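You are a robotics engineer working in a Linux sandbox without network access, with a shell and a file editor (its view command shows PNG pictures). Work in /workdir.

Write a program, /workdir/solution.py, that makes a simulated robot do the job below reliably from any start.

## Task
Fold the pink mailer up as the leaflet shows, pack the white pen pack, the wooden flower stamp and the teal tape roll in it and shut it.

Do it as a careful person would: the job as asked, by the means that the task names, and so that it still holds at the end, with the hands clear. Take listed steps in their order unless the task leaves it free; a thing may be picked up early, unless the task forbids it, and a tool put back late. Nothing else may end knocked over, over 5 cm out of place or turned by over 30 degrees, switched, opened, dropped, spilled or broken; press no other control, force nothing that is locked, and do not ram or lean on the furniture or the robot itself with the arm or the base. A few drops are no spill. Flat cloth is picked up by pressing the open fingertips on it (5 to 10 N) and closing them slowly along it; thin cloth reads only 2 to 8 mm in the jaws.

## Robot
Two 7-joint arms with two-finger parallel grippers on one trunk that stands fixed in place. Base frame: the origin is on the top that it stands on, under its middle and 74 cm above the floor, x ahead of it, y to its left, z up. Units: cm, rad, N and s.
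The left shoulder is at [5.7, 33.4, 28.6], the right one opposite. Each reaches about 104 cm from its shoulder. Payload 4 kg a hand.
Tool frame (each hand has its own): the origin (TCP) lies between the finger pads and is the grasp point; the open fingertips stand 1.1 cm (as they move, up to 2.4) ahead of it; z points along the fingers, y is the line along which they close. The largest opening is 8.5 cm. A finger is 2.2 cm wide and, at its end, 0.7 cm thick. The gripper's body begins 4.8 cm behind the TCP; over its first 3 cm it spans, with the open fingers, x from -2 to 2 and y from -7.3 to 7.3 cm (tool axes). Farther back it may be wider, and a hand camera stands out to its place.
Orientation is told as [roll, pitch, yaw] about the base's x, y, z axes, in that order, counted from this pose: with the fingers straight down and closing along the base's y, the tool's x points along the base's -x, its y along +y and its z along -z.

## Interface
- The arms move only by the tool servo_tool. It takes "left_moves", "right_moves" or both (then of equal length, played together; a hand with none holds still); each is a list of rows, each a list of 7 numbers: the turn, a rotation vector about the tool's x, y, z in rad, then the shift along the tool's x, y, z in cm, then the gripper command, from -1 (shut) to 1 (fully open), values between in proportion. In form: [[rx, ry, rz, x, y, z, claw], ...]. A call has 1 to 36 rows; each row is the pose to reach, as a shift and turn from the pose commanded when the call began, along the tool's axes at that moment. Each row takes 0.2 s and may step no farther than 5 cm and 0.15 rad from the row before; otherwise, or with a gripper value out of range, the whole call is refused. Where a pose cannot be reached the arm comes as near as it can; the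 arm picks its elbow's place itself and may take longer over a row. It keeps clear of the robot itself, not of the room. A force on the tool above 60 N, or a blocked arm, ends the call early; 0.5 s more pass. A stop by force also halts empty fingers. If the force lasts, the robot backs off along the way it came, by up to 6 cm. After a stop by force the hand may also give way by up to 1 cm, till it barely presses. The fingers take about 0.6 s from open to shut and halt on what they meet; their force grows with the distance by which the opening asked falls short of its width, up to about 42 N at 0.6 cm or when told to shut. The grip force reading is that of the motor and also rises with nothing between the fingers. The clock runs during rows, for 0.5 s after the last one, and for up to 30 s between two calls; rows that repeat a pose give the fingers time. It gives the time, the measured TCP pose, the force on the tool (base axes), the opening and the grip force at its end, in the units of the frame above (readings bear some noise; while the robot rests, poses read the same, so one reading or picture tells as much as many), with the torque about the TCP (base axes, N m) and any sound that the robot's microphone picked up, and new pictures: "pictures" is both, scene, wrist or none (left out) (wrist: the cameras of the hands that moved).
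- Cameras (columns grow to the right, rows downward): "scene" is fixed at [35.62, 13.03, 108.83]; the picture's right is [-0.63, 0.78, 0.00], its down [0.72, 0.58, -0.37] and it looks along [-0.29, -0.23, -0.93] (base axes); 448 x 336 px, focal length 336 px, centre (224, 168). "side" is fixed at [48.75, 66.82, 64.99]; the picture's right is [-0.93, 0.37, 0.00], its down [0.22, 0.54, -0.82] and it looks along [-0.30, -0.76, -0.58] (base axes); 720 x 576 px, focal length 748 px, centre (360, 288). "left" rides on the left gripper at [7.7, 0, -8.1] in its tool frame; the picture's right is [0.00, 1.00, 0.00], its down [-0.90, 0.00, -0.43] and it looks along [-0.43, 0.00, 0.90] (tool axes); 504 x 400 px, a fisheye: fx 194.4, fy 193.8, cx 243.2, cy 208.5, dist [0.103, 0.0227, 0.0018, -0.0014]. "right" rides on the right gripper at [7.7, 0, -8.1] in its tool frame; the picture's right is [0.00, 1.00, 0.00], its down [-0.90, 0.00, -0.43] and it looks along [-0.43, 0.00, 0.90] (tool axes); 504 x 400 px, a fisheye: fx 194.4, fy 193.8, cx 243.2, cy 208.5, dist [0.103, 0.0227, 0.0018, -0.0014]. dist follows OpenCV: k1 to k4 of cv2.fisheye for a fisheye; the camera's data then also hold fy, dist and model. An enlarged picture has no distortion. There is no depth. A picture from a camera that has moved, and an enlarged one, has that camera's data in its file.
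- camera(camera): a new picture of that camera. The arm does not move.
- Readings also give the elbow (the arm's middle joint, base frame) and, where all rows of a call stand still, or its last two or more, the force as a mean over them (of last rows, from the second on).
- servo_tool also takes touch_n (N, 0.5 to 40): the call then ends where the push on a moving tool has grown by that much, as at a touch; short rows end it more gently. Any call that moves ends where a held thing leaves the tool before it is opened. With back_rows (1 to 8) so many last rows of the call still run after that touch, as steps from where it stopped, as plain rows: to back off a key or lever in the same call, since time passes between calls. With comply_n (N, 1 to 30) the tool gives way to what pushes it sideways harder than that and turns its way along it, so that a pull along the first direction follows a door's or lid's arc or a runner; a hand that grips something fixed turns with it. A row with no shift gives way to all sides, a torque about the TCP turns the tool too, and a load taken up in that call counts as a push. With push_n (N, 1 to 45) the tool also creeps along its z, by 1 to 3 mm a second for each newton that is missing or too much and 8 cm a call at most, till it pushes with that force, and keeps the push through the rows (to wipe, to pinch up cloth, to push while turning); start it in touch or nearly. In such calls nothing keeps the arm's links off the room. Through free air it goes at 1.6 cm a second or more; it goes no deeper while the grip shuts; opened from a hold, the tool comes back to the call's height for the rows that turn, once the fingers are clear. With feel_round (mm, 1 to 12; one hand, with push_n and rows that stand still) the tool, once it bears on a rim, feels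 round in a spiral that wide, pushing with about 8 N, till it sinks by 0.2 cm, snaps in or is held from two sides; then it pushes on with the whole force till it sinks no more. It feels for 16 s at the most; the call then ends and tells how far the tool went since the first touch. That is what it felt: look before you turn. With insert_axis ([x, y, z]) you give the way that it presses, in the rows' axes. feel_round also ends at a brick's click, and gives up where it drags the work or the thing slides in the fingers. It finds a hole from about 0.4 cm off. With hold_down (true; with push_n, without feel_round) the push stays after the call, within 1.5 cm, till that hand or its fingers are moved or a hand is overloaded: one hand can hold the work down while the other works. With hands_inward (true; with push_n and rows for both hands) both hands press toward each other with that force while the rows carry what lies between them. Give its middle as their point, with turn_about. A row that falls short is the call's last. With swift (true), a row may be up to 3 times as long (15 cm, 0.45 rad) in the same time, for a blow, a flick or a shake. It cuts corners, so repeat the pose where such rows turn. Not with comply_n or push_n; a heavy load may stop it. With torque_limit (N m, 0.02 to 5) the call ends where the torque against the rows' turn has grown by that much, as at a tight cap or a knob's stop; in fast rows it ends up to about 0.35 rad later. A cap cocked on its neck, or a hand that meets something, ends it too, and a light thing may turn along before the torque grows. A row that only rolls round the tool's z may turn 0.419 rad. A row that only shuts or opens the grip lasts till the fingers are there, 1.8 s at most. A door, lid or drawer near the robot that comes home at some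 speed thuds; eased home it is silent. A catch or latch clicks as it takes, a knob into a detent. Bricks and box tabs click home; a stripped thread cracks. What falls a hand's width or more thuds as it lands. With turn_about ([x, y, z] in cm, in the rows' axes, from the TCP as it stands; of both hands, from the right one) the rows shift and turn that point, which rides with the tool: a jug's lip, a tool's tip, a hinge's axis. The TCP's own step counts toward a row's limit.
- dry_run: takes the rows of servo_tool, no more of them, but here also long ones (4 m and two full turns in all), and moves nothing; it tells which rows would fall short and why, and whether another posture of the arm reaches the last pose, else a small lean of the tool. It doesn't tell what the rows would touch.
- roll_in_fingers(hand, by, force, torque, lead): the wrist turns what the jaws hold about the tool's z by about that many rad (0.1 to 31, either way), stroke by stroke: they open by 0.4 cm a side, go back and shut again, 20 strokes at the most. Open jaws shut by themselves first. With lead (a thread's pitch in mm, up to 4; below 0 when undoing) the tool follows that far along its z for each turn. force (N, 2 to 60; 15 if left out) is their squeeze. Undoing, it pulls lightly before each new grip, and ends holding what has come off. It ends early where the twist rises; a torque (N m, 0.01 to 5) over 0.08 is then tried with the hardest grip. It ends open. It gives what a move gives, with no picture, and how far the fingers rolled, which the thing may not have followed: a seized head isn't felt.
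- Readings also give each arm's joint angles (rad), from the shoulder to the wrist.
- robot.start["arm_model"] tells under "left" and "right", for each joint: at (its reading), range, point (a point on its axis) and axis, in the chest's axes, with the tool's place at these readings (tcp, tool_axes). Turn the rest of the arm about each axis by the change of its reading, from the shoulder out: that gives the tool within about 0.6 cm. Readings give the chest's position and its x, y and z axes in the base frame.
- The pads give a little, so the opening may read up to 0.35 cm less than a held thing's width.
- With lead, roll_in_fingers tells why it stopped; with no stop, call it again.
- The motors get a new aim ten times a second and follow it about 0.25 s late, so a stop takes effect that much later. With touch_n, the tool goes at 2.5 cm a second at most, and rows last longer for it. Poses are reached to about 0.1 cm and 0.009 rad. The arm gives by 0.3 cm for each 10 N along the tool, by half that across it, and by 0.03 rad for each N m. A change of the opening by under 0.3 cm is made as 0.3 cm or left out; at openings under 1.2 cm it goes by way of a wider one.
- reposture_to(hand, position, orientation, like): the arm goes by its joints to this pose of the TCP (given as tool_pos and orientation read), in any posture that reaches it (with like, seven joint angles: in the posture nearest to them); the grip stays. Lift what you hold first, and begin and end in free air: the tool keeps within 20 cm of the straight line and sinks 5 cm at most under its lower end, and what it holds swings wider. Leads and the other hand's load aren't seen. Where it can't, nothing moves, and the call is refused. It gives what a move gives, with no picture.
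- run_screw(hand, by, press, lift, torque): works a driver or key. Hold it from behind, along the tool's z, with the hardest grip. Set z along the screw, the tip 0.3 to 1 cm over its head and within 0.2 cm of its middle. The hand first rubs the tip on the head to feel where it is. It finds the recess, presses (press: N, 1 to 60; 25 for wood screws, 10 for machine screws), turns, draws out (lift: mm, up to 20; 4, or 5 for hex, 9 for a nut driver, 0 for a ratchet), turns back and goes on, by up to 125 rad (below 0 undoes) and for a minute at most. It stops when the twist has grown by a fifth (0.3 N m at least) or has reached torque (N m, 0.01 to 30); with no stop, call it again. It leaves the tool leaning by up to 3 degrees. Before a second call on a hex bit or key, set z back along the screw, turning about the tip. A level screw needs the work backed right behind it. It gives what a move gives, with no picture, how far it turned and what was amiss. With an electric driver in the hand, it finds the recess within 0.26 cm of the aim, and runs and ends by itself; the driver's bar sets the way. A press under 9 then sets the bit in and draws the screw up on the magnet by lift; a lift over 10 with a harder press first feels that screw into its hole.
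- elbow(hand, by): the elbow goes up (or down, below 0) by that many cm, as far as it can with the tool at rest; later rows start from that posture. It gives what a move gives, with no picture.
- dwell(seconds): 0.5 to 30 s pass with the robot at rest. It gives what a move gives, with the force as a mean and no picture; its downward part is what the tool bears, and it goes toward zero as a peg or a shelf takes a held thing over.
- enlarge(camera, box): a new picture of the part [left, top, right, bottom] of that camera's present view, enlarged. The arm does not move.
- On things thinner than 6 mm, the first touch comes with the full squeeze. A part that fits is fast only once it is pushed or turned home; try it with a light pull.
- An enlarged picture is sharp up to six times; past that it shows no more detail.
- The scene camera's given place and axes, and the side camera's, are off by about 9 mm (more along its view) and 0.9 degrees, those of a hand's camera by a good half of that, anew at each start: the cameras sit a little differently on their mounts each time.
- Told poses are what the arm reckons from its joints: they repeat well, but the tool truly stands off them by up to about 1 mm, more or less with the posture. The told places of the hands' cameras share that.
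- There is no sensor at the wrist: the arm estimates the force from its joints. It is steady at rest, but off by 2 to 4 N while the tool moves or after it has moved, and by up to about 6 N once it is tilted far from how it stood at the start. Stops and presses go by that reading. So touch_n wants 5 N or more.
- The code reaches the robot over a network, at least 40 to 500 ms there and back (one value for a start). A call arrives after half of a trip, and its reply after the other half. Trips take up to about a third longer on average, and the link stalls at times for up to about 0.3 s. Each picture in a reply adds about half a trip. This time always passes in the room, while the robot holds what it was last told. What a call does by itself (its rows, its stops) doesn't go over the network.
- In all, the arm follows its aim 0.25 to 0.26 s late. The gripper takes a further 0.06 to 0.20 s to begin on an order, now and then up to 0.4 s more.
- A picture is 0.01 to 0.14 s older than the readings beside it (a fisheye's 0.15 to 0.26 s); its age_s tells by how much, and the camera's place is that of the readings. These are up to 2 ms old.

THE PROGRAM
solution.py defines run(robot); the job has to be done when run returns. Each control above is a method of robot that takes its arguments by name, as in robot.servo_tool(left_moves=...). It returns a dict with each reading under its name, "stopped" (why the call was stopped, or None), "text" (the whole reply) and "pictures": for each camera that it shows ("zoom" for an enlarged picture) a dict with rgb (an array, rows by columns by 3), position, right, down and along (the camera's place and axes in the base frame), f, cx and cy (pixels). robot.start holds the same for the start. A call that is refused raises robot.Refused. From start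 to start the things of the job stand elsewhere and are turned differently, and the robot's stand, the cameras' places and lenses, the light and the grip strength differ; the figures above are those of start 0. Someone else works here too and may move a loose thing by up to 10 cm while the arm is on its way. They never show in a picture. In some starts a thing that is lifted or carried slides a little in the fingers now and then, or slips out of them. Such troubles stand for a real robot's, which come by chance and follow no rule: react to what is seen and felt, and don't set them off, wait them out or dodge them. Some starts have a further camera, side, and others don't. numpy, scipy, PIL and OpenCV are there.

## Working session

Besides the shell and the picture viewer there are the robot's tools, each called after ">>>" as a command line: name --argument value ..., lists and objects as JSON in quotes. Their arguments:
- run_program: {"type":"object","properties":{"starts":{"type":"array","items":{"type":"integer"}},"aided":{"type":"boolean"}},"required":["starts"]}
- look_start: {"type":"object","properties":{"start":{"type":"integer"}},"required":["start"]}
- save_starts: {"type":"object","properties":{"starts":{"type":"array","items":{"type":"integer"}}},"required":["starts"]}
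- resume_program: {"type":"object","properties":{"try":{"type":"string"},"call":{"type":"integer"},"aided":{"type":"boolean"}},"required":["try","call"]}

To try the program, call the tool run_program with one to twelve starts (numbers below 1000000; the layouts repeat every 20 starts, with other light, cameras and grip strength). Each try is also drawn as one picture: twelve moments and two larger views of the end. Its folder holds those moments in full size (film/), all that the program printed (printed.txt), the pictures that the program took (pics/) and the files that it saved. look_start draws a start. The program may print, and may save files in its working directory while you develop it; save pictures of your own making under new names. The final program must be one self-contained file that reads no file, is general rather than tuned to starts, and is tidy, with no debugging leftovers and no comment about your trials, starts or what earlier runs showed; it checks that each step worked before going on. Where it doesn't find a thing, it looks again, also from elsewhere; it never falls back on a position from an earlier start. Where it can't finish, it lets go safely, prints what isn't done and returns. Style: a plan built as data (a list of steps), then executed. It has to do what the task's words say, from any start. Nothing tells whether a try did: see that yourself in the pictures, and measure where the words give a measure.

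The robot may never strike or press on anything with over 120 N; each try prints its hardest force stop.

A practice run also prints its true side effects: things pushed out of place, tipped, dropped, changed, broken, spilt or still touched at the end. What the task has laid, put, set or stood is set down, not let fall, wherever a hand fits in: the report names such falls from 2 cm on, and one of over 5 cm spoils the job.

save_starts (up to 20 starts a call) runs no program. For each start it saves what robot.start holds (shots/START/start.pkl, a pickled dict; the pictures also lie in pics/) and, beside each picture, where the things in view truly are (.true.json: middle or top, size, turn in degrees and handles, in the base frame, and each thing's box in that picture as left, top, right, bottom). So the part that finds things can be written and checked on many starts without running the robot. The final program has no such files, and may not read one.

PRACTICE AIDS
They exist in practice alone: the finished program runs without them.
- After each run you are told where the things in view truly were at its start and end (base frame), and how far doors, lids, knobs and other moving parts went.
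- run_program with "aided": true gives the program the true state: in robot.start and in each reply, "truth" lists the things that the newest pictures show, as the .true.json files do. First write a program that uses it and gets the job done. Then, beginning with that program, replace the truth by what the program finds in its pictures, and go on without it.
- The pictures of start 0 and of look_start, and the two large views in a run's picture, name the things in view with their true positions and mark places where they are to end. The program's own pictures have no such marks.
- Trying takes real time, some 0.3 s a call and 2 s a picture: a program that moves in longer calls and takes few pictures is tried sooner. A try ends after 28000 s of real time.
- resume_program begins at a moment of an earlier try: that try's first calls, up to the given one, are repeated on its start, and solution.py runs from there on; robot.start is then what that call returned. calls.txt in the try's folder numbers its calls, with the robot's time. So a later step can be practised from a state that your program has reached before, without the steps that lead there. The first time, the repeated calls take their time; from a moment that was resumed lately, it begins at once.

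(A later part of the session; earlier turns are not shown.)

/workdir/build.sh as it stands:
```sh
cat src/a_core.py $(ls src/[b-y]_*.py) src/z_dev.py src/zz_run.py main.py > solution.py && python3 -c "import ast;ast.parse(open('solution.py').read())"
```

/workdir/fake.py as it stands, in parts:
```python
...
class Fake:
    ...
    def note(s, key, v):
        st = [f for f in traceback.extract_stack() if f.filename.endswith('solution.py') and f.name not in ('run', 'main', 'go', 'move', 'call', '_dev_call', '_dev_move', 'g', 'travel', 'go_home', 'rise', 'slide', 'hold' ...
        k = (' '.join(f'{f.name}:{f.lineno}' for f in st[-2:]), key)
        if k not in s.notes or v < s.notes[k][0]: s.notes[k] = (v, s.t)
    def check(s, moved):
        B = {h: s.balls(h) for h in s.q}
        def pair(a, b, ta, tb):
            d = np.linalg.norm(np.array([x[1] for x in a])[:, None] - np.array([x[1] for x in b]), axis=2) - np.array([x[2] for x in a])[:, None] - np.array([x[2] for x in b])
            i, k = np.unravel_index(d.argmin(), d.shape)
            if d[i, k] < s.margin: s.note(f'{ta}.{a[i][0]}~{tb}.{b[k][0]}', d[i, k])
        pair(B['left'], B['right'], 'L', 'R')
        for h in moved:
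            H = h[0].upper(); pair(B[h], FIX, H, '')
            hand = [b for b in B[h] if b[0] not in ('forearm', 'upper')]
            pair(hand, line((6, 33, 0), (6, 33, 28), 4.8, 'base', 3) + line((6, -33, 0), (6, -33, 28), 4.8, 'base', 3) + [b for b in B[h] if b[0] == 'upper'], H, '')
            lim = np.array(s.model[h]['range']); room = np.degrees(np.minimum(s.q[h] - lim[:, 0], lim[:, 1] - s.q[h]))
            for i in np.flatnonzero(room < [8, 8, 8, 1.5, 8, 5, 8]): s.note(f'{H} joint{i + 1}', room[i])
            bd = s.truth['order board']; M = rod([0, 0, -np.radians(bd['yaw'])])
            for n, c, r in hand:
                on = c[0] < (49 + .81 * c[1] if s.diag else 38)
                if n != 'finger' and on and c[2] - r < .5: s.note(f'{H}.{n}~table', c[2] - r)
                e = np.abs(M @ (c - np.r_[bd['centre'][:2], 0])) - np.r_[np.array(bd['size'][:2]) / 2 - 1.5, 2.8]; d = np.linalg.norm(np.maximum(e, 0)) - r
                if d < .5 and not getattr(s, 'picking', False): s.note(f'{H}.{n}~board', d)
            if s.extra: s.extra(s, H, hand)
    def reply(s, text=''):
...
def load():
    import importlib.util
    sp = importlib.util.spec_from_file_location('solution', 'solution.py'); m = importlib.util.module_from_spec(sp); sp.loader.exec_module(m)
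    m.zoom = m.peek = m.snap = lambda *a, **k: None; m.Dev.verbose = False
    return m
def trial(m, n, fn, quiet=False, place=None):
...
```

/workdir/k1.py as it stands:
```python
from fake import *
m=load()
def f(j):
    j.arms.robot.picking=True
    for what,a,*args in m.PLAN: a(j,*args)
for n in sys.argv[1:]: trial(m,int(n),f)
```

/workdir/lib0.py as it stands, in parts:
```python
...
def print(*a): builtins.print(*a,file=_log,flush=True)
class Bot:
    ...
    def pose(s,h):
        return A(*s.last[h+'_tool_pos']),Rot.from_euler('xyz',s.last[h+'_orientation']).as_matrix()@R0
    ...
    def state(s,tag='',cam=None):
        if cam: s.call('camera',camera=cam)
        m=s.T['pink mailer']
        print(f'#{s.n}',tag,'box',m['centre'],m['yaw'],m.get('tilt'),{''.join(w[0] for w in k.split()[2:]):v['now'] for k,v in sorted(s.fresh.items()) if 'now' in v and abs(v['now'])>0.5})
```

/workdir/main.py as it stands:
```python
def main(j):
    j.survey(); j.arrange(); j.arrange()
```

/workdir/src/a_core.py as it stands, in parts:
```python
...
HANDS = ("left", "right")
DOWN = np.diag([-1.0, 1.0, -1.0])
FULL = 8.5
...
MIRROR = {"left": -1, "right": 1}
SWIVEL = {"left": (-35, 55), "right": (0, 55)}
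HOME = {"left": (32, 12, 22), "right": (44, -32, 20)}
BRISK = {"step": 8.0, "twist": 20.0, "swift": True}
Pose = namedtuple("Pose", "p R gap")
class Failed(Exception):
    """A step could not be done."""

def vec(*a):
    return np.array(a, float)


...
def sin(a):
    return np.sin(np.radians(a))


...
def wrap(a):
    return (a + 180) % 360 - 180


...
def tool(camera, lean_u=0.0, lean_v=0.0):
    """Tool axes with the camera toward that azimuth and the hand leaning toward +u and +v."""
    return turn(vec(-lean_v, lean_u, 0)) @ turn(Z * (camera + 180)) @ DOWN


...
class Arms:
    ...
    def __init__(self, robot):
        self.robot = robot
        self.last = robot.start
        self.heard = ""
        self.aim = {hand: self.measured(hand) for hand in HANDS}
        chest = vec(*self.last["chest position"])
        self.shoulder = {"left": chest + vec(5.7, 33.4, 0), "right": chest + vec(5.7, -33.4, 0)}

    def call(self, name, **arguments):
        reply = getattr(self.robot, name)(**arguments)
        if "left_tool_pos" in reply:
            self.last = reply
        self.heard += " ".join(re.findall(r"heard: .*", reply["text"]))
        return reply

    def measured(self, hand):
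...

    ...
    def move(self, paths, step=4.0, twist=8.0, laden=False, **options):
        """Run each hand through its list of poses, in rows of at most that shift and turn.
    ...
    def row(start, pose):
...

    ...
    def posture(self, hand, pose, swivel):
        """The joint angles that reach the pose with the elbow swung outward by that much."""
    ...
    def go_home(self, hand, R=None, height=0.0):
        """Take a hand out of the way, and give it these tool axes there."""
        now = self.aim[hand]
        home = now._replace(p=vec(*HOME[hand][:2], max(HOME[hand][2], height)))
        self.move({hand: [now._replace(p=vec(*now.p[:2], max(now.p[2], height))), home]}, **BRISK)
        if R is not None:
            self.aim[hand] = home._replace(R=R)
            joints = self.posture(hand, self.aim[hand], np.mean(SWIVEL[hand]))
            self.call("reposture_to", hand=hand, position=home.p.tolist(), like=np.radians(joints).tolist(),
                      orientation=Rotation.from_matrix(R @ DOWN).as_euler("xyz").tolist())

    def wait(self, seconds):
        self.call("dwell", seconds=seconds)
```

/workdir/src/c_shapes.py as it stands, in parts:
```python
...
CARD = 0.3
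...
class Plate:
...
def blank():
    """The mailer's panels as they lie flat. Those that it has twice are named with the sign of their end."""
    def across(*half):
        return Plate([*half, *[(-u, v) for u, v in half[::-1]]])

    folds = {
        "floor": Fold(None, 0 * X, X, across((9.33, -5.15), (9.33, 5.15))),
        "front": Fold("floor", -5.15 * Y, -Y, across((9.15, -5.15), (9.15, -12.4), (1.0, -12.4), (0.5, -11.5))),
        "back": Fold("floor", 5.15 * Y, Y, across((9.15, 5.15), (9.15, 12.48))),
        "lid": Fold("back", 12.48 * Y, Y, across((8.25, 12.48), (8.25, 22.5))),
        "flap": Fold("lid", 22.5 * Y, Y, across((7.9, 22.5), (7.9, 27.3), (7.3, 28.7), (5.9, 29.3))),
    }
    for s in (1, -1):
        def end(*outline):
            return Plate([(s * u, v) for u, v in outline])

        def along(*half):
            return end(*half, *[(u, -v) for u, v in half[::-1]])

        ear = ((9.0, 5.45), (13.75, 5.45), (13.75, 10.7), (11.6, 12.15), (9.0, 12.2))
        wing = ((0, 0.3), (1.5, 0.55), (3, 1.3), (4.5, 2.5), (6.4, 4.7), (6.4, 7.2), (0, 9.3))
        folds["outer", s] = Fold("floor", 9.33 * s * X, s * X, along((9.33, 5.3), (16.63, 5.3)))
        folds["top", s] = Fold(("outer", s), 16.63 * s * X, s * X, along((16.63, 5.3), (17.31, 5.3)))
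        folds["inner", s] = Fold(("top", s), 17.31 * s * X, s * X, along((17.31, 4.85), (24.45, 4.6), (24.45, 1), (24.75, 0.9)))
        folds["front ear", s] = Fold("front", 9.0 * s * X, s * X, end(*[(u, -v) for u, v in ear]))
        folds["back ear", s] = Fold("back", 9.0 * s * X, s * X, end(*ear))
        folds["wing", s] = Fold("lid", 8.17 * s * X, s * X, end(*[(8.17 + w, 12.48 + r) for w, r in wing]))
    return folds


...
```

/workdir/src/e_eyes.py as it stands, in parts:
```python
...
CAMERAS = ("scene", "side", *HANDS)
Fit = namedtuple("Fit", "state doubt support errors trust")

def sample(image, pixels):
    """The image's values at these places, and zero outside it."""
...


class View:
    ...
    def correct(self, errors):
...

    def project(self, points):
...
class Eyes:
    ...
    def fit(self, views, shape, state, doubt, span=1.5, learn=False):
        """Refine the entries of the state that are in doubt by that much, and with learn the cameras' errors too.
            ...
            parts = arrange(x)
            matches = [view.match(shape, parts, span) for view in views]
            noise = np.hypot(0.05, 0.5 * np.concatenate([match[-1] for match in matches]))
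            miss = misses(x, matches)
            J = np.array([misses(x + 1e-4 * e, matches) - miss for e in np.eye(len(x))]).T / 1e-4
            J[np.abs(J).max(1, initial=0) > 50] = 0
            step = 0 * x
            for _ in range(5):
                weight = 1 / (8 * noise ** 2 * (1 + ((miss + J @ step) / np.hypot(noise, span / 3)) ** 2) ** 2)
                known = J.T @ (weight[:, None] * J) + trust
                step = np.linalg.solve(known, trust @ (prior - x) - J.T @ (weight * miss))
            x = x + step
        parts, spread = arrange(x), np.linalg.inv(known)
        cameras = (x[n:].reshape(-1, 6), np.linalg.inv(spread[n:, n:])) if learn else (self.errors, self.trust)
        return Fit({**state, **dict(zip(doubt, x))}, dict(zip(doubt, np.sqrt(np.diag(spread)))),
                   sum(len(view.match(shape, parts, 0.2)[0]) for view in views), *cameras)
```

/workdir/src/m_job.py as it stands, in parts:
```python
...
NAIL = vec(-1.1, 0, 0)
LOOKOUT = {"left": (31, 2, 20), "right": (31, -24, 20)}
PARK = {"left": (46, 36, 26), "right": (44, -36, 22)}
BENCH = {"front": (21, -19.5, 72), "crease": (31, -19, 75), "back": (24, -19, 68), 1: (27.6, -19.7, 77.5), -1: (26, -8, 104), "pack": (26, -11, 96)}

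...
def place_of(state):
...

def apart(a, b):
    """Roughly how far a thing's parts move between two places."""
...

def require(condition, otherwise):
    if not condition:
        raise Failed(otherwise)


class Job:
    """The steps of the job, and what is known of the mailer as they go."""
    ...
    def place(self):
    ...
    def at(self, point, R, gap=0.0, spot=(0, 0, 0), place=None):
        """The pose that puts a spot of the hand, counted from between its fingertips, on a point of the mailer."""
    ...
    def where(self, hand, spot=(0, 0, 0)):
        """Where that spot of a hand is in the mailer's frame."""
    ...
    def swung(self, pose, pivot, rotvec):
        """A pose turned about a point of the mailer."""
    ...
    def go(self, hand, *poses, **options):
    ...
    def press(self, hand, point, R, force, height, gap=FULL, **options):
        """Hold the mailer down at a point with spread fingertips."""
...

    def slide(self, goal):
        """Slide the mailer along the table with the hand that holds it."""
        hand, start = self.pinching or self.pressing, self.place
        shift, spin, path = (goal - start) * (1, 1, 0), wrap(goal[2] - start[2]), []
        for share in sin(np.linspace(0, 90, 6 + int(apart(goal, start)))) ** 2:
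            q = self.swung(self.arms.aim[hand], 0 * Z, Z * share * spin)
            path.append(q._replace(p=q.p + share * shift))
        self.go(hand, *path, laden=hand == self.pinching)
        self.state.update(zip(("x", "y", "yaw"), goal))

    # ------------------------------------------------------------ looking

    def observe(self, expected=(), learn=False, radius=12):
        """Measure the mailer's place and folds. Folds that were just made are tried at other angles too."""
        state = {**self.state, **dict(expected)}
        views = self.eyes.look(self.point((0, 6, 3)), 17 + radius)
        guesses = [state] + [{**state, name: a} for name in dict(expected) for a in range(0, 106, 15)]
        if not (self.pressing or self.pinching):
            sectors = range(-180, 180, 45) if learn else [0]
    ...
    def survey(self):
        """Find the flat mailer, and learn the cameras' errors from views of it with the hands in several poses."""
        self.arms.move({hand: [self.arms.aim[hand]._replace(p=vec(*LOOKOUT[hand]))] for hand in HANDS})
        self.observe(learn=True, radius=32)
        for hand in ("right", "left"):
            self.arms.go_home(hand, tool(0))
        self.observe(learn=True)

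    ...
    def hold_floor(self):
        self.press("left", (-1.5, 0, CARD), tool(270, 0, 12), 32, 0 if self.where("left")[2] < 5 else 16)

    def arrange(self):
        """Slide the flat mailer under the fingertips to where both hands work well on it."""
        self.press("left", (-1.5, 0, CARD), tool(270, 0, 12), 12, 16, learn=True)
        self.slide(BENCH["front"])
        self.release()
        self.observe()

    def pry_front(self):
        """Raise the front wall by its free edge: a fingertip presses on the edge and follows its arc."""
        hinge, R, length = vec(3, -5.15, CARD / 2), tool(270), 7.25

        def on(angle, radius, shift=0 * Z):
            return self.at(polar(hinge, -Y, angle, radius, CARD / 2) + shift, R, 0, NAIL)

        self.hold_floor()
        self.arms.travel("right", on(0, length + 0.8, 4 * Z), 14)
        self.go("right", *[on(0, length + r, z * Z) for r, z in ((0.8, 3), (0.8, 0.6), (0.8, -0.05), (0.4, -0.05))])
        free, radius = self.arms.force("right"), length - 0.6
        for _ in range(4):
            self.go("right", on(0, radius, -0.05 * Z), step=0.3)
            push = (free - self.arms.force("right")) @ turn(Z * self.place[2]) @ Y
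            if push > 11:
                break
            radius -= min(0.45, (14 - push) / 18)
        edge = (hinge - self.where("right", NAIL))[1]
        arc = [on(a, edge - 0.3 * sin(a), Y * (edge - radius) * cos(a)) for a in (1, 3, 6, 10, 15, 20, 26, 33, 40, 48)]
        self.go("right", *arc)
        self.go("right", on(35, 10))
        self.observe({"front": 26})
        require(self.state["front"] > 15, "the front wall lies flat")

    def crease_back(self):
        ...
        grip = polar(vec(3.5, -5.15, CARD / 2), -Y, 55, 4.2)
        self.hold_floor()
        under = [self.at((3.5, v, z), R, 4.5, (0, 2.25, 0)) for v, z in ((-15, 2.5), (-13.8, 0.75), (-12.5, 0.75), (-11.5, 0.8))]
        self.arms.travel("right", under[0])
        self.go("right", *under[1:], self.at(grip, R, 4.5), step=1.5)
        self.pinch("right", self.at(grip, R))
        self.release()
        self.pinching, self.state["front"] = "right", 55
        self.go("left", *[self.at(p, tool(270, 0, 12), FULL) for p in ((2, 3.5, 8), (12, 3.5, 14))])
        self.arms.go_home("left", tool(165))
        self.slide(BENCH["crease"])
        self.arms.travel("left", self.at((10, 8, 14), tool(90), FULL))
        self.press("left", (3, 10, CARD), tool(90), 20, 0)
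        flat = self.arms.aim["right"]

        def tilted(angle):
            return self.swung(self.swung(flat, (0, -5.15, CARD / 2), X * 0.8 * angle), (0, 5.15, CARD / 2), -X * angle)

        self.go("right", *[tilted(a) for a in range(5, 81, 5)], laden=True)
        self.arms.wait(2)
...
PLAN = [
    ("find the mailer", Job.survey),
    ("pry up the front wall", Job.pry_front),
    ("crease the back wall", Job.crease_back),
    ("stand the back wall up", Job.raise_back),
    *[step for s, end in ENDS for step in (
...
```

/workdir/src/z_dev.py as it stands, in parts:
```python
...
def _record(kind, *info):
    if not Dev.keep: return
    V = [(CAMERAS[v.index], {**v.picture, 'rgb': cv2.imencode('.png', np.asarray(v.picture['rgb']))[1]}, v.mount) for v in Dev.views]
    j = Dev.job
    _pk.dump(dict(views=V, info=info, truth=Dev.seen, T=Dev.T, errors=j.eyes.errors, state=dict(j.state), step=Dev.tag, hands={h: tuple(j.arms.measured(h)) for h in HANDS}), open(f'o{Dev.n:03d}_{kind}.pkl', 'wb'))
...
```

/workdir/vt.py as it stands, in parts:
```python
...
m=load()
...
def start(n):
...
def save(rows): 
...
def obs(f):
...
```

View /workdir/v/m.png

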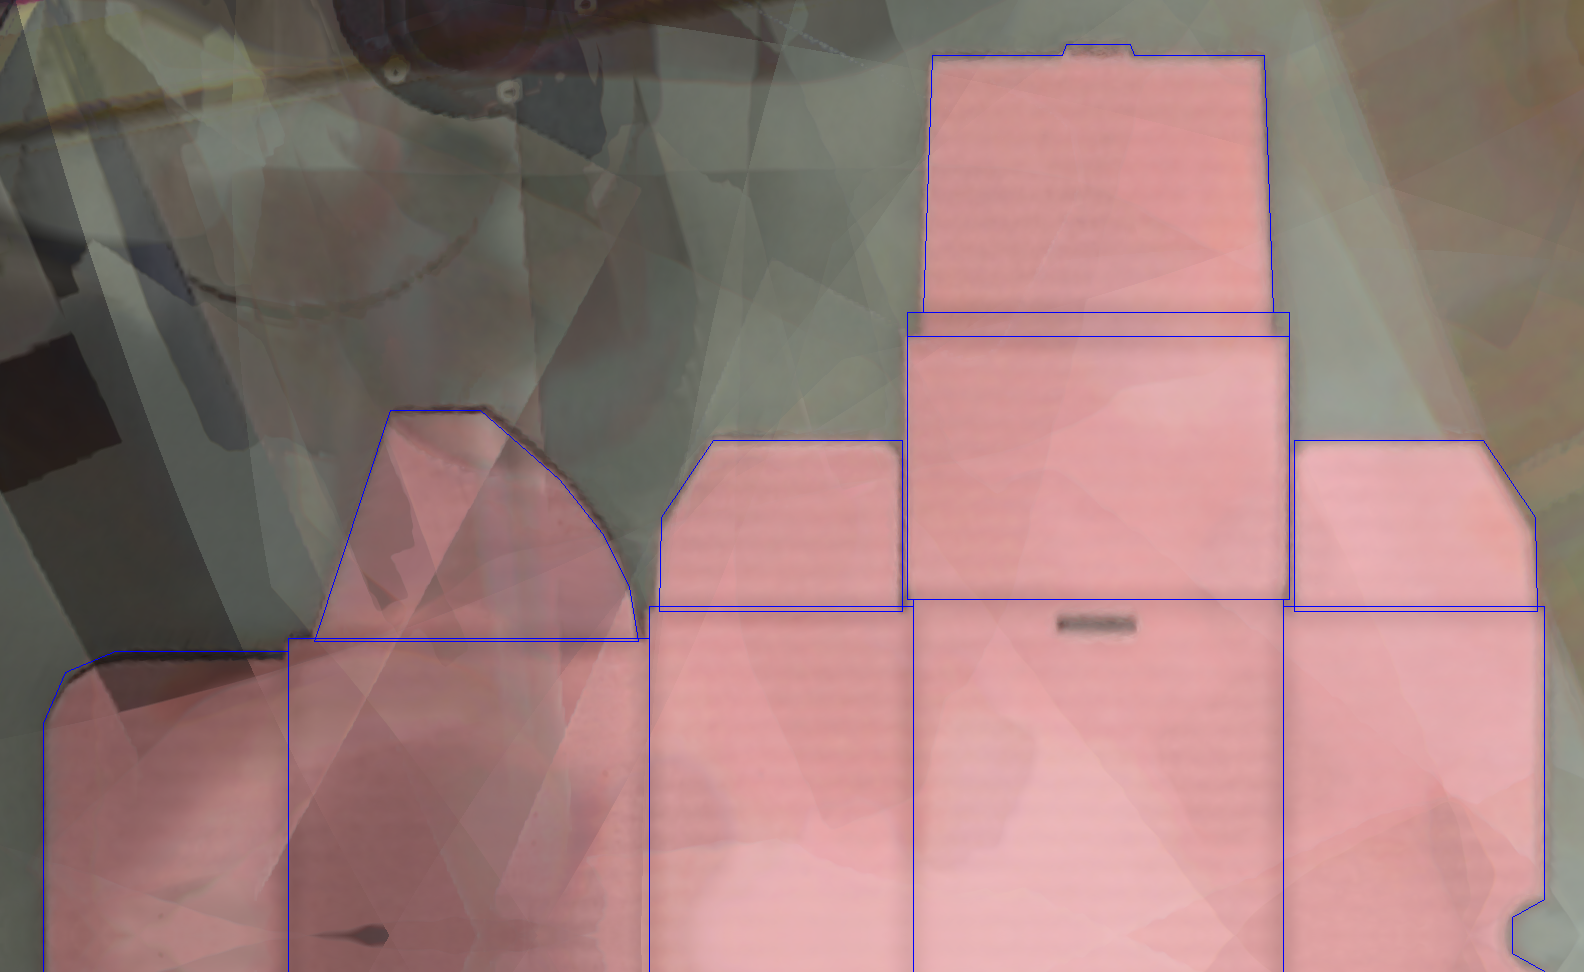

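```bash
cd /workdir && python3 - <<'E'
s=open('src/c_shapes.py').read()
s=s.replace("(9.15, -12.4), (1.0, -12.4), (0.5, -11.5)","(9.15, -12.45), (1.1, -12.45), (0.55, -11.45)")
s=s.replace("across((7.9, 22.5), (7.9, 27.3), (7.3, 28.7), (5.9, 29.3))","across((7.85, 22.5), (7.85, 27.2), (7.2, 28.6), (5.8, 29.22))")
s=s.replace("(13.75, 10.7), (11.6, 12.15), (9.0, 12.2))","(13.75, 10.6), (11.5, 12.13), (9.0, 12.18))")
s=s.replace("((0, 0.3), (1.5, 0.55), (3, 1.3), (4.5, 2.5), (6.4, 4.7), (6.4, 7.2), (0, 9.3))","((0, 0.25), (1.5, 0.45), (3, 1.1), (4.6, 2.3), (5.7, 3.6), (6.42, 4.7), (6.42, 7.2), (0, 9.3))")
s=s.replace("along((16.63, 5.3), (17.31, 5.3))","along((16.63, 4.9), (17.31, 4.9))").replace("along((17.31, 4.85), (24.45, 4.6), (24.45, 1), (24.75, 0.9))","along((17.31, 4.9), (24.43, 4.65), (24.43, 1), (24.67, 0.9))").replace("along((9.33, 5.3), (16.63, 5.3))","along((9.33, 5.32), (16.63, 5.32))")
open('src/c_shapes.py','w').write(s)
s=open('src/e_eyes.py').read()
s=s.replace("1 / (8 * noise","1 / (ALIKE * noise").replace('Fit = namedtuple','ALIKE = 8\nFit = namedtuple')
open('src/e_eyes.py','w').write(s)
E
sh build.sh; cat > e3.py <<'E'
from vt import *
for al,use0 in ((8,0),(2,0),(2,1),(2,2)):
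  m.ALIKE=al; print(al,use0)
  for d in sorted(glob.glob('runs/052*')):
    e,V0=start(int(d.split('start')[1])); line=''; O=[obs(f) for f in sorted(glob.glob(d+'/o*.pkl'))[:4]]
    if use0: O=[{**O[0],'V':V0}]+O[use0-1:]
    for o in O:
        ft=e.fit(o['V'],m.Mailer,o['state'],{'x':3,'y':3,'yaw':10},3,True); e.errors,e.trust=ft.errors,ft.trust
        line+=f" {m.place_of(ft.state)-o['box']}"
    print(d[5:],line,m.vec(*ft.doubt.values()),e.errors[2:,:3].ravel())
E
python3 e3.py
```

```text
8 0
052_start2  [0.03 0.07 0.39] [0.17 0.03 0.08] [0.15 0.05 0.04] [0.15 0.04 0.03] [0.03 0.03 0.09] [ 0.01 -0.11  0.38 -0.35 -0.09 -0.15]
052_start8  [0.69 0.19 0.05] [ 0.19 -0.03  0.06] [0.14 0.01 0.08] [0.14 0.02 0.1 ] [0.04 0.04 0.11] [ 0.45 -0.15  0.46  0.75  0.26  0.99]
052_start9  [-0.04  0.46 -0.01] [ 0.2   0.05 -0.34] [ 0.17 -0.01 -0.29] [ 0.18 -0.01 -0.3 ] [0.03 0.03 0.08] [ 0.17 -0.38  0.24 -0.6  -0.29  0.08]
2 0
052_start2  [-0.09  0.02  0.34] [0.15 0.05 0.  ] [ 0.14  0.06 -0.02] [ 0.14  0.05 -0.02] [0.02 0.01 0.05] [-0.02 -0.11  0.38 -0.41 -0.04 -0.18]
052_start8  [0.7  0.04 0.18] [0.22 0.01 0.09] [0.16 0.02 0.15] [0.17 0.02 0.17] [0.02 0.02 0.05] [ 0.48 -0.13  0.48  0.73  0.47  1.11]
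052_start9  [-0.05  0.4  -0.04] [ 0.21  0.08 -0.41] [ 0.18 -0.   -0.34] [ 0.18  0.   -0.32] [0.01 0.02 0.04] [ 0.19 -0.35  0.26 -0.63 -0.27  0.07]
2 1
052_start2  [0.19 0.16 0.35] [-0.14  0.03  0.08] [ 0.14  0.08 -0.05] [ 0.13  0.07 -0.05] [ 0.14  0.06 -0.05] [0.01 0.01 0.04] [-0.05 -0.1   0.36 -0.45 -0.04 -0.23]
052_start8  [0.74 0.39 0.28] [0.49 0.   0.07] [0.23 0.08 0.07] [0.16 0.05 0.16] [0.17 0.05 0.18] [0.02 0.02 0.05] [ 0.46 -0.12  0.45  0.78  0.42  1.11]
052_start9  [ 0.07  0.39 -0.02] [-0.22  0.37 -0.24] [ 0.23  0.05 -0.37] [ 0.19 -0.01 -0.29] [ 0.2  -0.   -0.31] [0.01 0.02 0.04] [ 0.16 -0.37  0.24 -0.61 -0.31  0.06]
2 2
052_start2  [0.19 0.16 0.35] [ 0.15  0.11 -0.13] [ 0.14  0.11 -0.11] [ 0.14  0.1  -0.12] [0.02 0.02 0.04] [-0.09 -0.12  0.36 -0.46 -0.26 -0.25]
052_start8  [0.74 0.39 0.28] [ 0.21  0.22 -0.04] [0.19 0.13 0.07] [0.19 0.11 0.09] [0.03 0.03 0.07] [ 0.51 -0.1   0.48  0.7   0.32  1.01]
052_start9  [ 0.07  0.39 -0.02] [ 0.29  0.07 -0.39] [ 0.25  0.03 -0.4 ] [ 0.25  0.03 -0.37] [0.02 0.02 0.05] [ 0.26 -0.32  0.28 -0.55 -0.42  0.07]
```

```bash
cd /workdir && python3 - <<'E'
s=open('src/e_eyes.py').read()
s=s.replace("1 / (ALIKE * noise","1 / (4 * noise").replace('ALIKE = 8\n','')
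open('src/e_eyes.py','w').write(s)
s=open('src/a_core.py').read()
a=s.index('        if R is not None:\n            self.aim[hand] = home'); b=s.index('    def wait(')
s=s[:a]+'''        if R is not None:
            self.reposture(hand, home._replace(R=R))

    def reposture(self, hand, pose):
        """Take a hand to a pose by the joints, with the elbow at its best place."""
        joints = self.posture(hand, pose, np.mean(SWIVEL[hand]))
        reply = self.call("reposture_to", hand=hand, position=pose.p.tolist(), like=np.radians(joints).tolist(),
                          orientation=Rotation.from_matrix(pose.R @ DOWN).as_euler("xyz").tolist())
        self.aim[hand] = self.measured(hand)._replace(gap=pose.gap) if reply["stopped"] else pose
        require(not reply["stopped"], reply["stopped"])

'''+s[b:]
s=s.replace('''def vec(*a):''','''def require(condition, otherwise):
    if not condition:
        raise Failed(otherwise)


def vec(*a):''')
open('src/a_core.py','w').write(s)
s=open('src/m_job.py').read()
s=s.replace('''def require(condition, otherwise):
    if not condition:
        raise Failed(otherwise)


''','')
a=s.index('    def arrange(self):'); b=s.index('    def pry_front(self):'); s=s[:a]+s[b:]
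s=s.replace('"front": (21, -19.5, 72), ','')
s=s.replace('''32, 0 if self.where("left")[2] < 5 else 16)''','32, 16, learn="front" not in self.state)')
s=s.replace('''LOOKOUT = {"left": (31, 2, 20), "right": (31, -24, 20)}''','''LOOKOUT = {"right": Pose(vec(32, -26, 20), tool(150), FULL), "left": Pose(vec(32, 8, 20), tool(195), FULL)}''')
s=s.replace('''        self.arms.move({hand: [self.arms.aim[hand]._replace(p=vec(*LOOKOUT[hand]))] for hand in HANDS})
        self.observe(learn=True, radius=32)
        for hand in ("right", "left"):
            self.arms.go_home(hand, tool(0))
''','''        for hand, pose in LOOKOUT.items():
            self.arms.reposture(hand, pose)
        self.observe(learn=True, radius=32)
        self.arms.go_home("right", tool(self.state["yaw"] - 15))
        self.arms.go_home("left", tool(0))
''')
a=s.index('    def slide(self, goal):'); b=s.index('    # ------------------------------------------------------------ looking')
s=s[:a]+'''    def slide(self, goal, *escort):
        """Slide the mailer along the table by its pinched wall. The other hand may come along."""
        shift, spin = (goal - self.place) * (1, 1, 0), wrap(goal[2] - self.place[2])
        paths = {hand: [] for hand in (self.pinching, *escort)}
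        for share, hand in product(sin(np.linspace(0, 90, 6 + int(apart(goal, self.place)))) ** 2, paths):
            q = self.swung(self.arms.aim[hand], 0 * Z, Z * share * spin)
            paths[hand].append(q._replace(p=q.p + share * shift))
        self.arms.move(paths, laden=True)
        self.state.update(zip(("x", "y", "yaw"), goal))

'''+s[b:]
s=s.replace('''        self.go("left", *[self.at(p, tool(270, 0, 12), FULL) for p in ((2, 3.5, 8), (12, 3.5, 14))])
        self.arms.go_home("left", tool(165))
        self.slide(BENCH["crease"])
''','''        self.slide(BENCH["crease"], "left")
        self.go("left", *[self.at(p, tool(270, 0, 12), FULL) for p in ((2, 3.5, 8), (12, 3.5, 14))])
        self.arms.go_home("left", tool(165))
''')
open('src/m_job.py','w').write(s)
E
echo > main.py; sh build.sh; sed -i 's/in m.PLAN:/in m.PLAN[:int(sys.argv[1])]:/; s/sys.argv\[1:\]/sys.argv[2:]/' k1.py; python3 k1.py 4 $(seq 0 19) | grep -v -e 'pry_front.*L.camera~R' -e 'crease_back.*L.body~R.knuckle'
```

```text
start 0: 184s 44 calls 9 rep
start 1: 181s 44 calls 9 rep
    81 crease_back:655 L.body~R.upper -0.2
    83 crease_back:656 L.body~R.upper -0.3
    85 crease_back:657 pinch:581 L.body~R.upper 0.3
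    86 crease_back:658 L.body~R.upper -0.4
    87 crease_back:660 L.body~R.upper -0.4
start 2: 182s 44 calls 9 rep
start 3: 183s 44 calls 9 rep
    64 pry_front:637 R joint4 0.4
    66 pry_front:644 R joint4 0.2
start 4: 181s 44 calls 9 rep
    57 pry_front:633 L.body~R.upper 0.6
    58 pry_front:634 L.body~R.upper -0.3
    60 pry_front:637 L.body~R.upper -0.3
    66 pry_front:644 L.body~R.upper -0.2
    69 pry_front:645 L.body~R.upper 0.9
    81 crease_back:655 L.body~R.upper -1.3
    81 crease_back:655 reposture:209 L.body~R.upper 0.8
    83 crease_back:656 L.body~R.upper -1.4
    85 crease_back:657 pinch:581 L.body~R.upper -1.0
    86 crease_back:658 L.body~R.upper -1.7
    87 crease_back:660 L.body~R.upper -1.7
start 5: 181s 44 calls 9 rep
start 6: 180s 44 calls 9 rep
start 7: 180s 44 calls 9 rep
start 8: 184s 44 calls 9 rep
    57 pry_front:633 L.forearm~R.body 0.8
    59 pry_front:634 L.body~R.upper 0.6
    65 pry_front:637 L.body~R.upper 0.5
    66 pry_front:644 L.body~R.upper 0.5
    68 pry_front:644 L.forearm~R.forearm -1.0
    69 pry_front:645 L.forearm~R.forearm 0.7
    83 crease_back:655 L.body~R.upper 0.7
    84 crease_back:656 L.forearm~R.upper 0.7
    84 crease_back:656 L.body~R.upper 0.7
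    86 crease_back:657 pinch:581 L.body~R.upper 0.9
    87 crease_back:658 L.forearm~R.upper 0.6
    89 crease_back:660 L.forearm~R.upper 0.6
start 9: 182s 44 calls 9 rep
    57 pry_front:633 L.body~R.upper 0.5
    58 pry_front:634 L.body~R.upper -0.4
    60 pry_front:637 L.body~R.upper -0.3
    66 pry_front:644 L.body~R.upper -0.2
    69 pry_front:645 L.body~R.upper 0.8
    82 crease_back:655 L.body~R.upper -2.7
    83 crease_back:656 L.body~R.upper -2.8
    85 crease_back:657 pinch:581 L.body~R.upper -2.0
    87 crease_back:658 L.body~R.upper -2.9
    88 crease_back:660 L.body~R.upper -2.9
start 10: 181s 44 calls 9 rep
    81 crease_back:655 L.body~R.upper -0.9
    83 crease_back:656 L.body~R.upper -1.0
    85 crease_back:657 pinch:581 L.body~R.upper -0.1
    86 crease_back:658 L.body~R.upper -1.3
    87 crease_back:660 L.body~R.upper -1.3
start 11: 181s 44 calls 9 rep
start 12: 183s 44 calls 9 rep
start 13: 181s 44 calls 9 rep
start 14: 181s 44 calls 9 rep
    82 crease_back:655 L.body~R.upper -0.6
    83 crease_back:656 L.body~R.upper -0.6
    85 crease_back:657 pinch:581 L.body~R.upper 0.4
    87 crease_back:658 L.body~R.upper -0.7
    88 crease_back:660 L.body~R.upper -0.7
start 15: 181s 44 calls 9 rep
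start 16: 182s 44 calls 9 rep
    57 pry_front:633 L.body~R.upper 0.6
    58 pry_front:634 L.body~R.upper -0.3
    64 pry_front:637 L.body~R.upper -0.3
    66 pry_front:644 L.body~R.upper -0.3
    69 pry_front:645 L.body~R.upper 0.9
    82 crease_back:655 L.body~R.upper -1.3
    83 crease_back:656 L.body~R.upper -1.4
    85 crease_back:657 pinch:581 L.body~R.upper -1.0
    86 crease_back:658 L.body~R.upper -1.7
    88 crease_back:660 L.body~R.upper -1.7
    88 crease_back:660 L.forearm~R.upper -1.0
start 17: 182s 44 calls 9 rep
    82 crease_back:655 L.body~R.upper -1.3
    84 crease_back:656 L.body~R.upper -1.3
    86 crease_back:657 pinch:581 L.body~R.upper -0.3
    87 crease_back:658 L.body~R.upper -1.4
    88 crease_back:660 L.body~R.upper -1.4
start 18: 183s 44 calls 9 rep
start 19: 181s 44 calls 9 rep
```

```bash
cd /workdir && cat > e4.py <<'E'
from vt import *
C=pickle.load(open('v/cal0.pkl','rb')); row=[]
G=np.stack(np.meshgrid(np.arange(150,-50,-.5),np.arange(100,-150,-.5),-74,indexing='ij'),-1)[:,:,0]
for n in (9,8,2):
    e,V=start(n); v=V[3].correct(C[n][3]); im=m.sample(v.picture['rgb'],v.project(G)).copy()
    im[::40]=255; im[:,::40]=255; im[:,200]=(255,0,0); im[300]=(255,0,0); row.append(im)
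save([np.hstack(row)])
E
python3 e4.py
```

```text
(no output)
```

View /workdir/v/m.png

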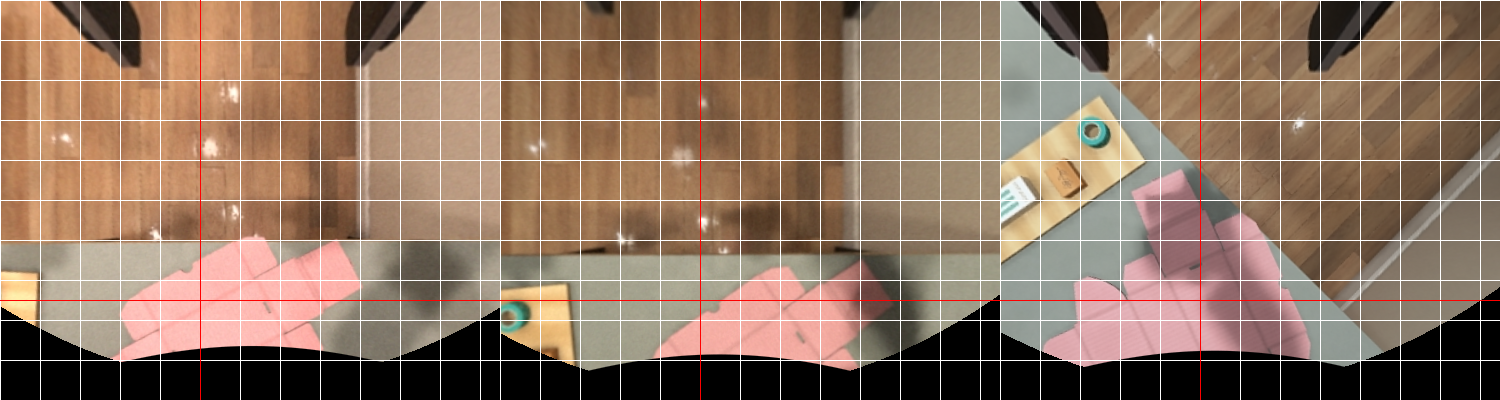

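```bash
cd /workdir && python3 - <<'E'
s=open('fake.py').read()
s=s.replace("            if s.extra:","            w = min((c[1] + 72 + c[0]) * .707 - r if s.diag else c[1] + 72 - r for n, c, r in B[h])\n            if w < 6: s.note(f'{H}~wall', w)\n            if s.extra:")
open('fake.py','w').write(s)
s=open('src/a_core.py').read()
s=s.replace('''SWIVEL = {"left": (-35, 55), "right": (0, 55)}''','''SWIVEL = {"left": (-35, 55), "right": (0, 55)}
WIDE_SWIVEL = {"left": (-35, 55), "right": (35, 70)}''')
s=s.replace("SWIVEL[hand]","self.swivels[hand]").replace('''        self.heard = ""
''','''        self.heard = ""
        self.swivels = SWIVEL
''')
open('src/a_core.py','w').write(s)
s=open('src/m_job.py').read()
s=s.replace('''        self.arms.go_home("right", tool(self.state["yaw"] - 15))''','''        self.arms.swivels = WIDE_SWIVEL if self.state["yaw"] > 85 else SWIVEL
        self.arms.go_home("right", tool(self.state["yaw"] - 90))''')
s=s.replace('''        self.slide(BENCH["crease"], "left")
''','''        self.slide(BENCH["crease"], "left")
        self.arms.swivels = SWIVEL
''')
open('src/m_job.py','w').write(s)
E
sh build.sh; python3 k1.py 30 $(seq 0 19) | grep -v -e 'pry_front.*L.camera~R' -e 'crease_back.*L.body~R.knuckle [01]'  -e 'roll_side.*L.*~R.* [01]' -e 'R joint6 [45]'
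```

```text
start 0: 546s 175 calls 14 rep
   296 fold_ear:740 R~wall 3.4
   298 fold_ear:741 R~wall 0.5
   308 fold_ear:743 R~wall 3.4
   309 roll_side:772 R~wall 3.8
   313 roll_side:774 R~wall 4.8
   317 roll_side:779 R~wall 5.9
   418 pack:830 R.knuckle~.base 1.0
start 1: 508s 172 calls 12 rep
    71 crease_back:658 L.body~R.upper 0.9
    72 crease_back:659 L.body~R.upper 0.9
   283 fold_ear:740 R~wall 3.4
   285 fold_ear:741 R~wall 0.5
   295 fold_ear:743 R~wall 3.4
   296 roll_side:772 R~wall 3.8
   300 roll_side:774 R~wall 4.8
   303 roll_side:779 R~wall 6.0
start 2: 507s 172 calls 12 rep
start 3: 543s 175 calls 14 rep
    54 pry_front:640 R joint4 0.4
    55 pry_front:647 R joint4 0.2
   295 fold_ear:740 R~wall 3.4
   297 fold_ear:741 R~wall 0.5
   307 fold_ear:743 R~wall 3.4
   308 roll_side:772 R~wall 3.7
   312 roll_side:774 R~wall 4.8
   315 roll_side:779 R~wall 5.9
start 4: 510s 172 calls 12 rep
    46 pry_front:636 L.body~R.upper 0.9
    48 pry_front:637 L.body~R.upper 0.2
    54 pry_front:640 L.body~R.upper 0.2
    55 pry_front:647 L.body~R.upper 0.2
    71 crease_back:658 L.body~R.upper -0.4
    72 crease_back:659 L.body~R.upper -0.4
    75 crease_back:660 pinch:583 L.body~R.upper -0.1
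    76 crease_back:661 L.forearm~R.upper 0.1
    77 crease_back:663 L.forearm~R.upper 0.1
   283 fold_ear:740 R~wall 3.4
   285 fold_ear:741 R~wall 0.5
   295 fold_ear:743 R~wall 3.4
   296 roll_side:772 R~wall 3.8
   300 roll_side:774 R~wall 4.8
   304 roll_side:779 R~wall 6.0
start 5: 540s 175 calls 15 rep
   293 fold_ear:740 R~wall 3.4
   295 fold_ear:741 R~wall 0.5
   305 fold_ear:743 R~wall 3.4
   306 roll_side:772 R~wall 3.8
   310 roll_side:774 R~wall 4.8
   314 roll_side:779 R~wall 5.9
start 6: 519s 173 calls 13 rep
   293 fold_ear:740 R~wall 3.4
   295 fold_ear:741 R~wall 0.5
   304 fold_ear:743 R~wall 3.4
   306 roll_side:772 R~wall 3.8
   309 roll_side:774 R~wall 4.8
   313 roll_side:779 R~wall 5.9
start 7: 539s 175 calls 15 rep
   293 fold_ear:740 R~wall 3.4
   295 fold_ear:741 R~wall 0.5
   304 fold_ear:743 R~wall 3.4
   306 roll_side:772 R~wall 3.8
   310 roll_side:774 R~wall 4.8
   313 roll_side:779 R~wall 5.9
start 8: 544s 175 calls 14 rep
    57 pry_front:636 L.forearm~R.body 0.8
    68 pry_front:647 L.forearm~R.forearm -0.2
   297 fold_ear:740 R~wall 3.4
   299 fold_ear:741 R~wall 0.5
   308 fold_ear:743 R~wall 3.4
   310 roll_side:772 R~wall 3.8
   314 roll_side:774 R~wall 4.8
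   317 roll_side:779 R~wall 6.0
start 9: 510s 172 calls 12 rep
    46 pry_front:636 L.body~R.upper 0.5
    48 pry_front:637 L.body~R.upper -0.3
    49 pry_front:640 L.body~R.upper -0.2
    55 pry_front:647 L.body~R.upper -0.1
    58 pry_front:648 L.body~R.upper 0.7
    71 crease_back:658 L.body~R.upper -1.9
    73 crease_back:659 L.body~R.upper -1.9
    75 crease_back:660 pinch:583 L.body~R.upper -1.3
    76 crease_back:661 L.body~R.upper -1.5
    77 crease_back:663 L.body~R.upper -1.5
   284 fold_ear:740 R~wall 3.4
   286 fold_ear:741 R~wall 0.5
   296 fold_ear:743 R~wall 3.4
   297 roll_side:772 R~wall 3.7
   301 roll_side:774 R~wall 4.8
   305 roll_side:779 R~wall 5.9
start 10: 509s 172 calls 12 rep
    71 crease_back:658 L.body~R.upper 0.0
    72 crease_back:659 L.body~R.upper 0.0
    75 crease_back:660 pinch:583 L.body~R.upper 0.6
    76 crease_back:661 L.body~R.upper 0.4
    77 crease_back:663 L.body~R.upper 0.4
   283 fold_ear:740 R~wall 3.4
   285 fold_ear:741 R~wall 0.5
   295 fold_ear:743 R~wall 3.4
   296 roll_side:772 R~wall 3.8
   300 roll_side:774 R~wall 4.8
   303 roll_side:779 R~wall 6.0
start 11: 519s 173 calls 13 rep
   293 fold_ear:740 R~wall 3.4
   295 fold_ear:741 R~wall 0.5
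   305 fold_ear:743 R~wall 3.4
   306 roll_side:772 R~wall 3.8
   310 roll_side:774 R~wall 4.8
   314 roll_side:779 R~wall 5.9
start 12: 510s 172 calls 12 rep
start 13: 509s 172 calls 12 rep
   283 fold_ear:740 R~wall 3.4
   285 fold_ear:741 R~wall 0.5
   295 fold_ear:743 R~wall 3.4
   296 roll_side:772 R~wall 3.8
   300 roll_side:774 R~wall 4.8
   304 roll_side:779 R~wall 5.9
start 14: 509s 172 calls 12 rep
    71 crease_back:658 L.body~R.upper 0.3
    73 crease_back:659 L.body~R.upper 0.3
    76 crease_back:661 L.forearm~R.upper 0.8
    77 crease_back:663 L.forearm~R.upper 0.8
   283 fold_ear:740 R~wall 3.4
   285 fold_ear:741 R~wall 0.5
   295 fold_ear:743 R~wall 3.4
   296 roll_side:772 R~wall 3.8
   300 roll_side:774 R~wall 4.8
   304 roll_side:779 R~wall 5.9
   377 pack:836 L.upper~R.white 1.0
   378 pack:836 R.camera~.base 0.5
start 15: 507s 172 calls 12 rep
start 16: 510s 172 calls 12 rep
    46 pry_front:636 L.body~R.upper 0.9
    48 pry_front:637 L.body~R.upper 0.2
    54 pry_front:640 L.body~R.upper 0.2
    55 pry_front:647 L.body~R.upper 0.2
    71 crease_back:658 L.forearm~R.upper -0.4
    73 crease_back:659 L.forearm~R.upper -0.4
    75 crease_back:660 pinch:583 L.forearm~R.upper -0.1
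    76 crease_back:661 L.forearm~R.upper 0.1
    77 crease_back:663 L.forearm~R.upper 0.1
   284 fold_ear:740 R~wall 3.4
   286 fold_ear:741 R~wall 0.5
   295 fold_ear:743 R~wall 3.4
   297 roll_side:772 R~wall 3.8
   301 roll_side:774 R~wall 4.8
   304 roll_side:779 R~wall 5.9
start 17: 511s 172 calls 12 rep
    72 crease_back:658 L.body~R.upper -0.6
    73 crease_back:659 L.body~R.upper -0.6
    75 crease_back:660 pinch:583 L.body~R.upper 0.3
    76 crease_back:661 L.body~R.upper -0.1
    78 crease_back:663 L.body~R.upper -0.1
   284 fold_ear:740 R~wall 3.4
   286 fold_ear:741 R~wall 0.5
   296 fold_ear:743 R~wall 3.4
   297 roll_side:772 R~wall 3.8
   301 roll_side:774 R~wall 4.8
   304 roll_side:779 R~wall 6.0
start 18: 510s 172 calls 12 rep
start 19: 509s 172 calls 12 rep
   283 fold_ear:740 R~wall 3.4
   285 fold_ear:741 R~wall 0.5
   295 fold_ear:743 R~wall 3.4
   296 roll_side:772 R~wall 3.8
   300 roll_side:774 R~wall 4.8
   304 roll_side:779 R~wall 5.9
```

```bash
cd /workdir && python3 - <<'E'
s=open('src/a_core.py').read()
s=s.replace('''WIDE_SWIVEL = {"left": (-35, 55), "right": (35, 70)}\n''','').replace("self.swivels[hand]","SWIVEL[hand]").replace("        self.swivels = SWIVEL\n","")
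s=s.replace('''        joints = self.posture(hand, pose, np.mean(SWIVEL[hand]))
''','''        leans_out = MIRROR[hand] * pose.R[1, 2] > 0.45
        joints = self.posture(hand, pose, 5 if leans_out else np.mean(SWIVEL[hand]))
''').replace("by the joints, with the elbow at its best place.","by the joints. A hand that leans outward keeps its elbow high, clear of the room.")
open('src/a_core.py','w').write(s)
s=open('src/m_job.py').read()
s=s.replace('''        self.arms.swivels = WIDE_SWIVEL if self.state["yaw"] > 85 else SWIVEL\n''','').replace("        self.arms.swivels = SWIVEL\n","")
s=s.replace('''        self.press("left", (-1.5, 0, CARD),''','''        """Hold the flat floor down, to that side of the other hand which leaves the right shoulder free."""
        self.press("left", (8 if self.state["yaw"] > 90 else -1.5, 0, CARD),''')
s=s.replace("for p in ((2, 3.5, 8), (12, 3.5, 14))","for p in ((self.where(\"left\")[0] + 3.5, 3.5, 8), (12, 3.5, 14))")
open('src/m_job.py','w').write(s)
E
cat > k1.py <<'E'
from fake import *
from collections import defaultdict
m=load()
def f(j):
    j.arms.robot.picking=True
    for what,a,*args in m.PLAN[:int(sys.argv[1])]: a(j,*args)
D=defaultdict(dict); T=[]
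for n in sys.argv[2:]:
    r=trial(m,int(n),f,quiet=True); T.append(round(r.t))
    for (w,k),(v,t) in r.notes.items():
        if 'reposture' not in k and (v<.5 or 'wall' in k or 'joint' in k): key=(w.split(':')[0],k); D[key][n]=min(round(float(v),1),D[key].get(n,99))
print(T)
for k,d in D.items(): print(k, d if len(d)<7 else f'{len(d)} starts min {min(d.values())} at {min(d,key=d.get)}')
E
sh build.sh; python3 k1.py 30 $(seq 0 19)
```

```text
[546, 518, 507, 543, 520, 540, 519, 539, 544, 520, 519, 519, 510, 519, 519, 507, 520, 520, 510, 519]
('pry_front', 'L.camera~R.knuckle') 20 starts min 0.1 at 0
('crease_back', 'L.body~R.knuckle') 20 starts min 0.3 at 0
('hold_front', 'R joint6') 19 starts min 4.9 at 1
('pry_front', 'L.camera~R.body') 9 starts min 0.4 at 2
('pry_front', 'R joint4') {'3': 0.2}
('pack', 'R.camera~.base') {'14': 0.5}
```

```bash
cd /workdir && df -h . | tail -1 && sed -i "s/cv2.imencode('.png', np.asarray(v.picture\['rgb'\]))/cv2.imencode('.jpg', np.asarray(v.picture['rgb']), [1, 95, 7, 0x111111])/" src/z_dev.py && sh build.sh && grep -c 0x111111 solution.py
```

```text
/dev/vda        252G  2.0G   80G   3% /
1
```

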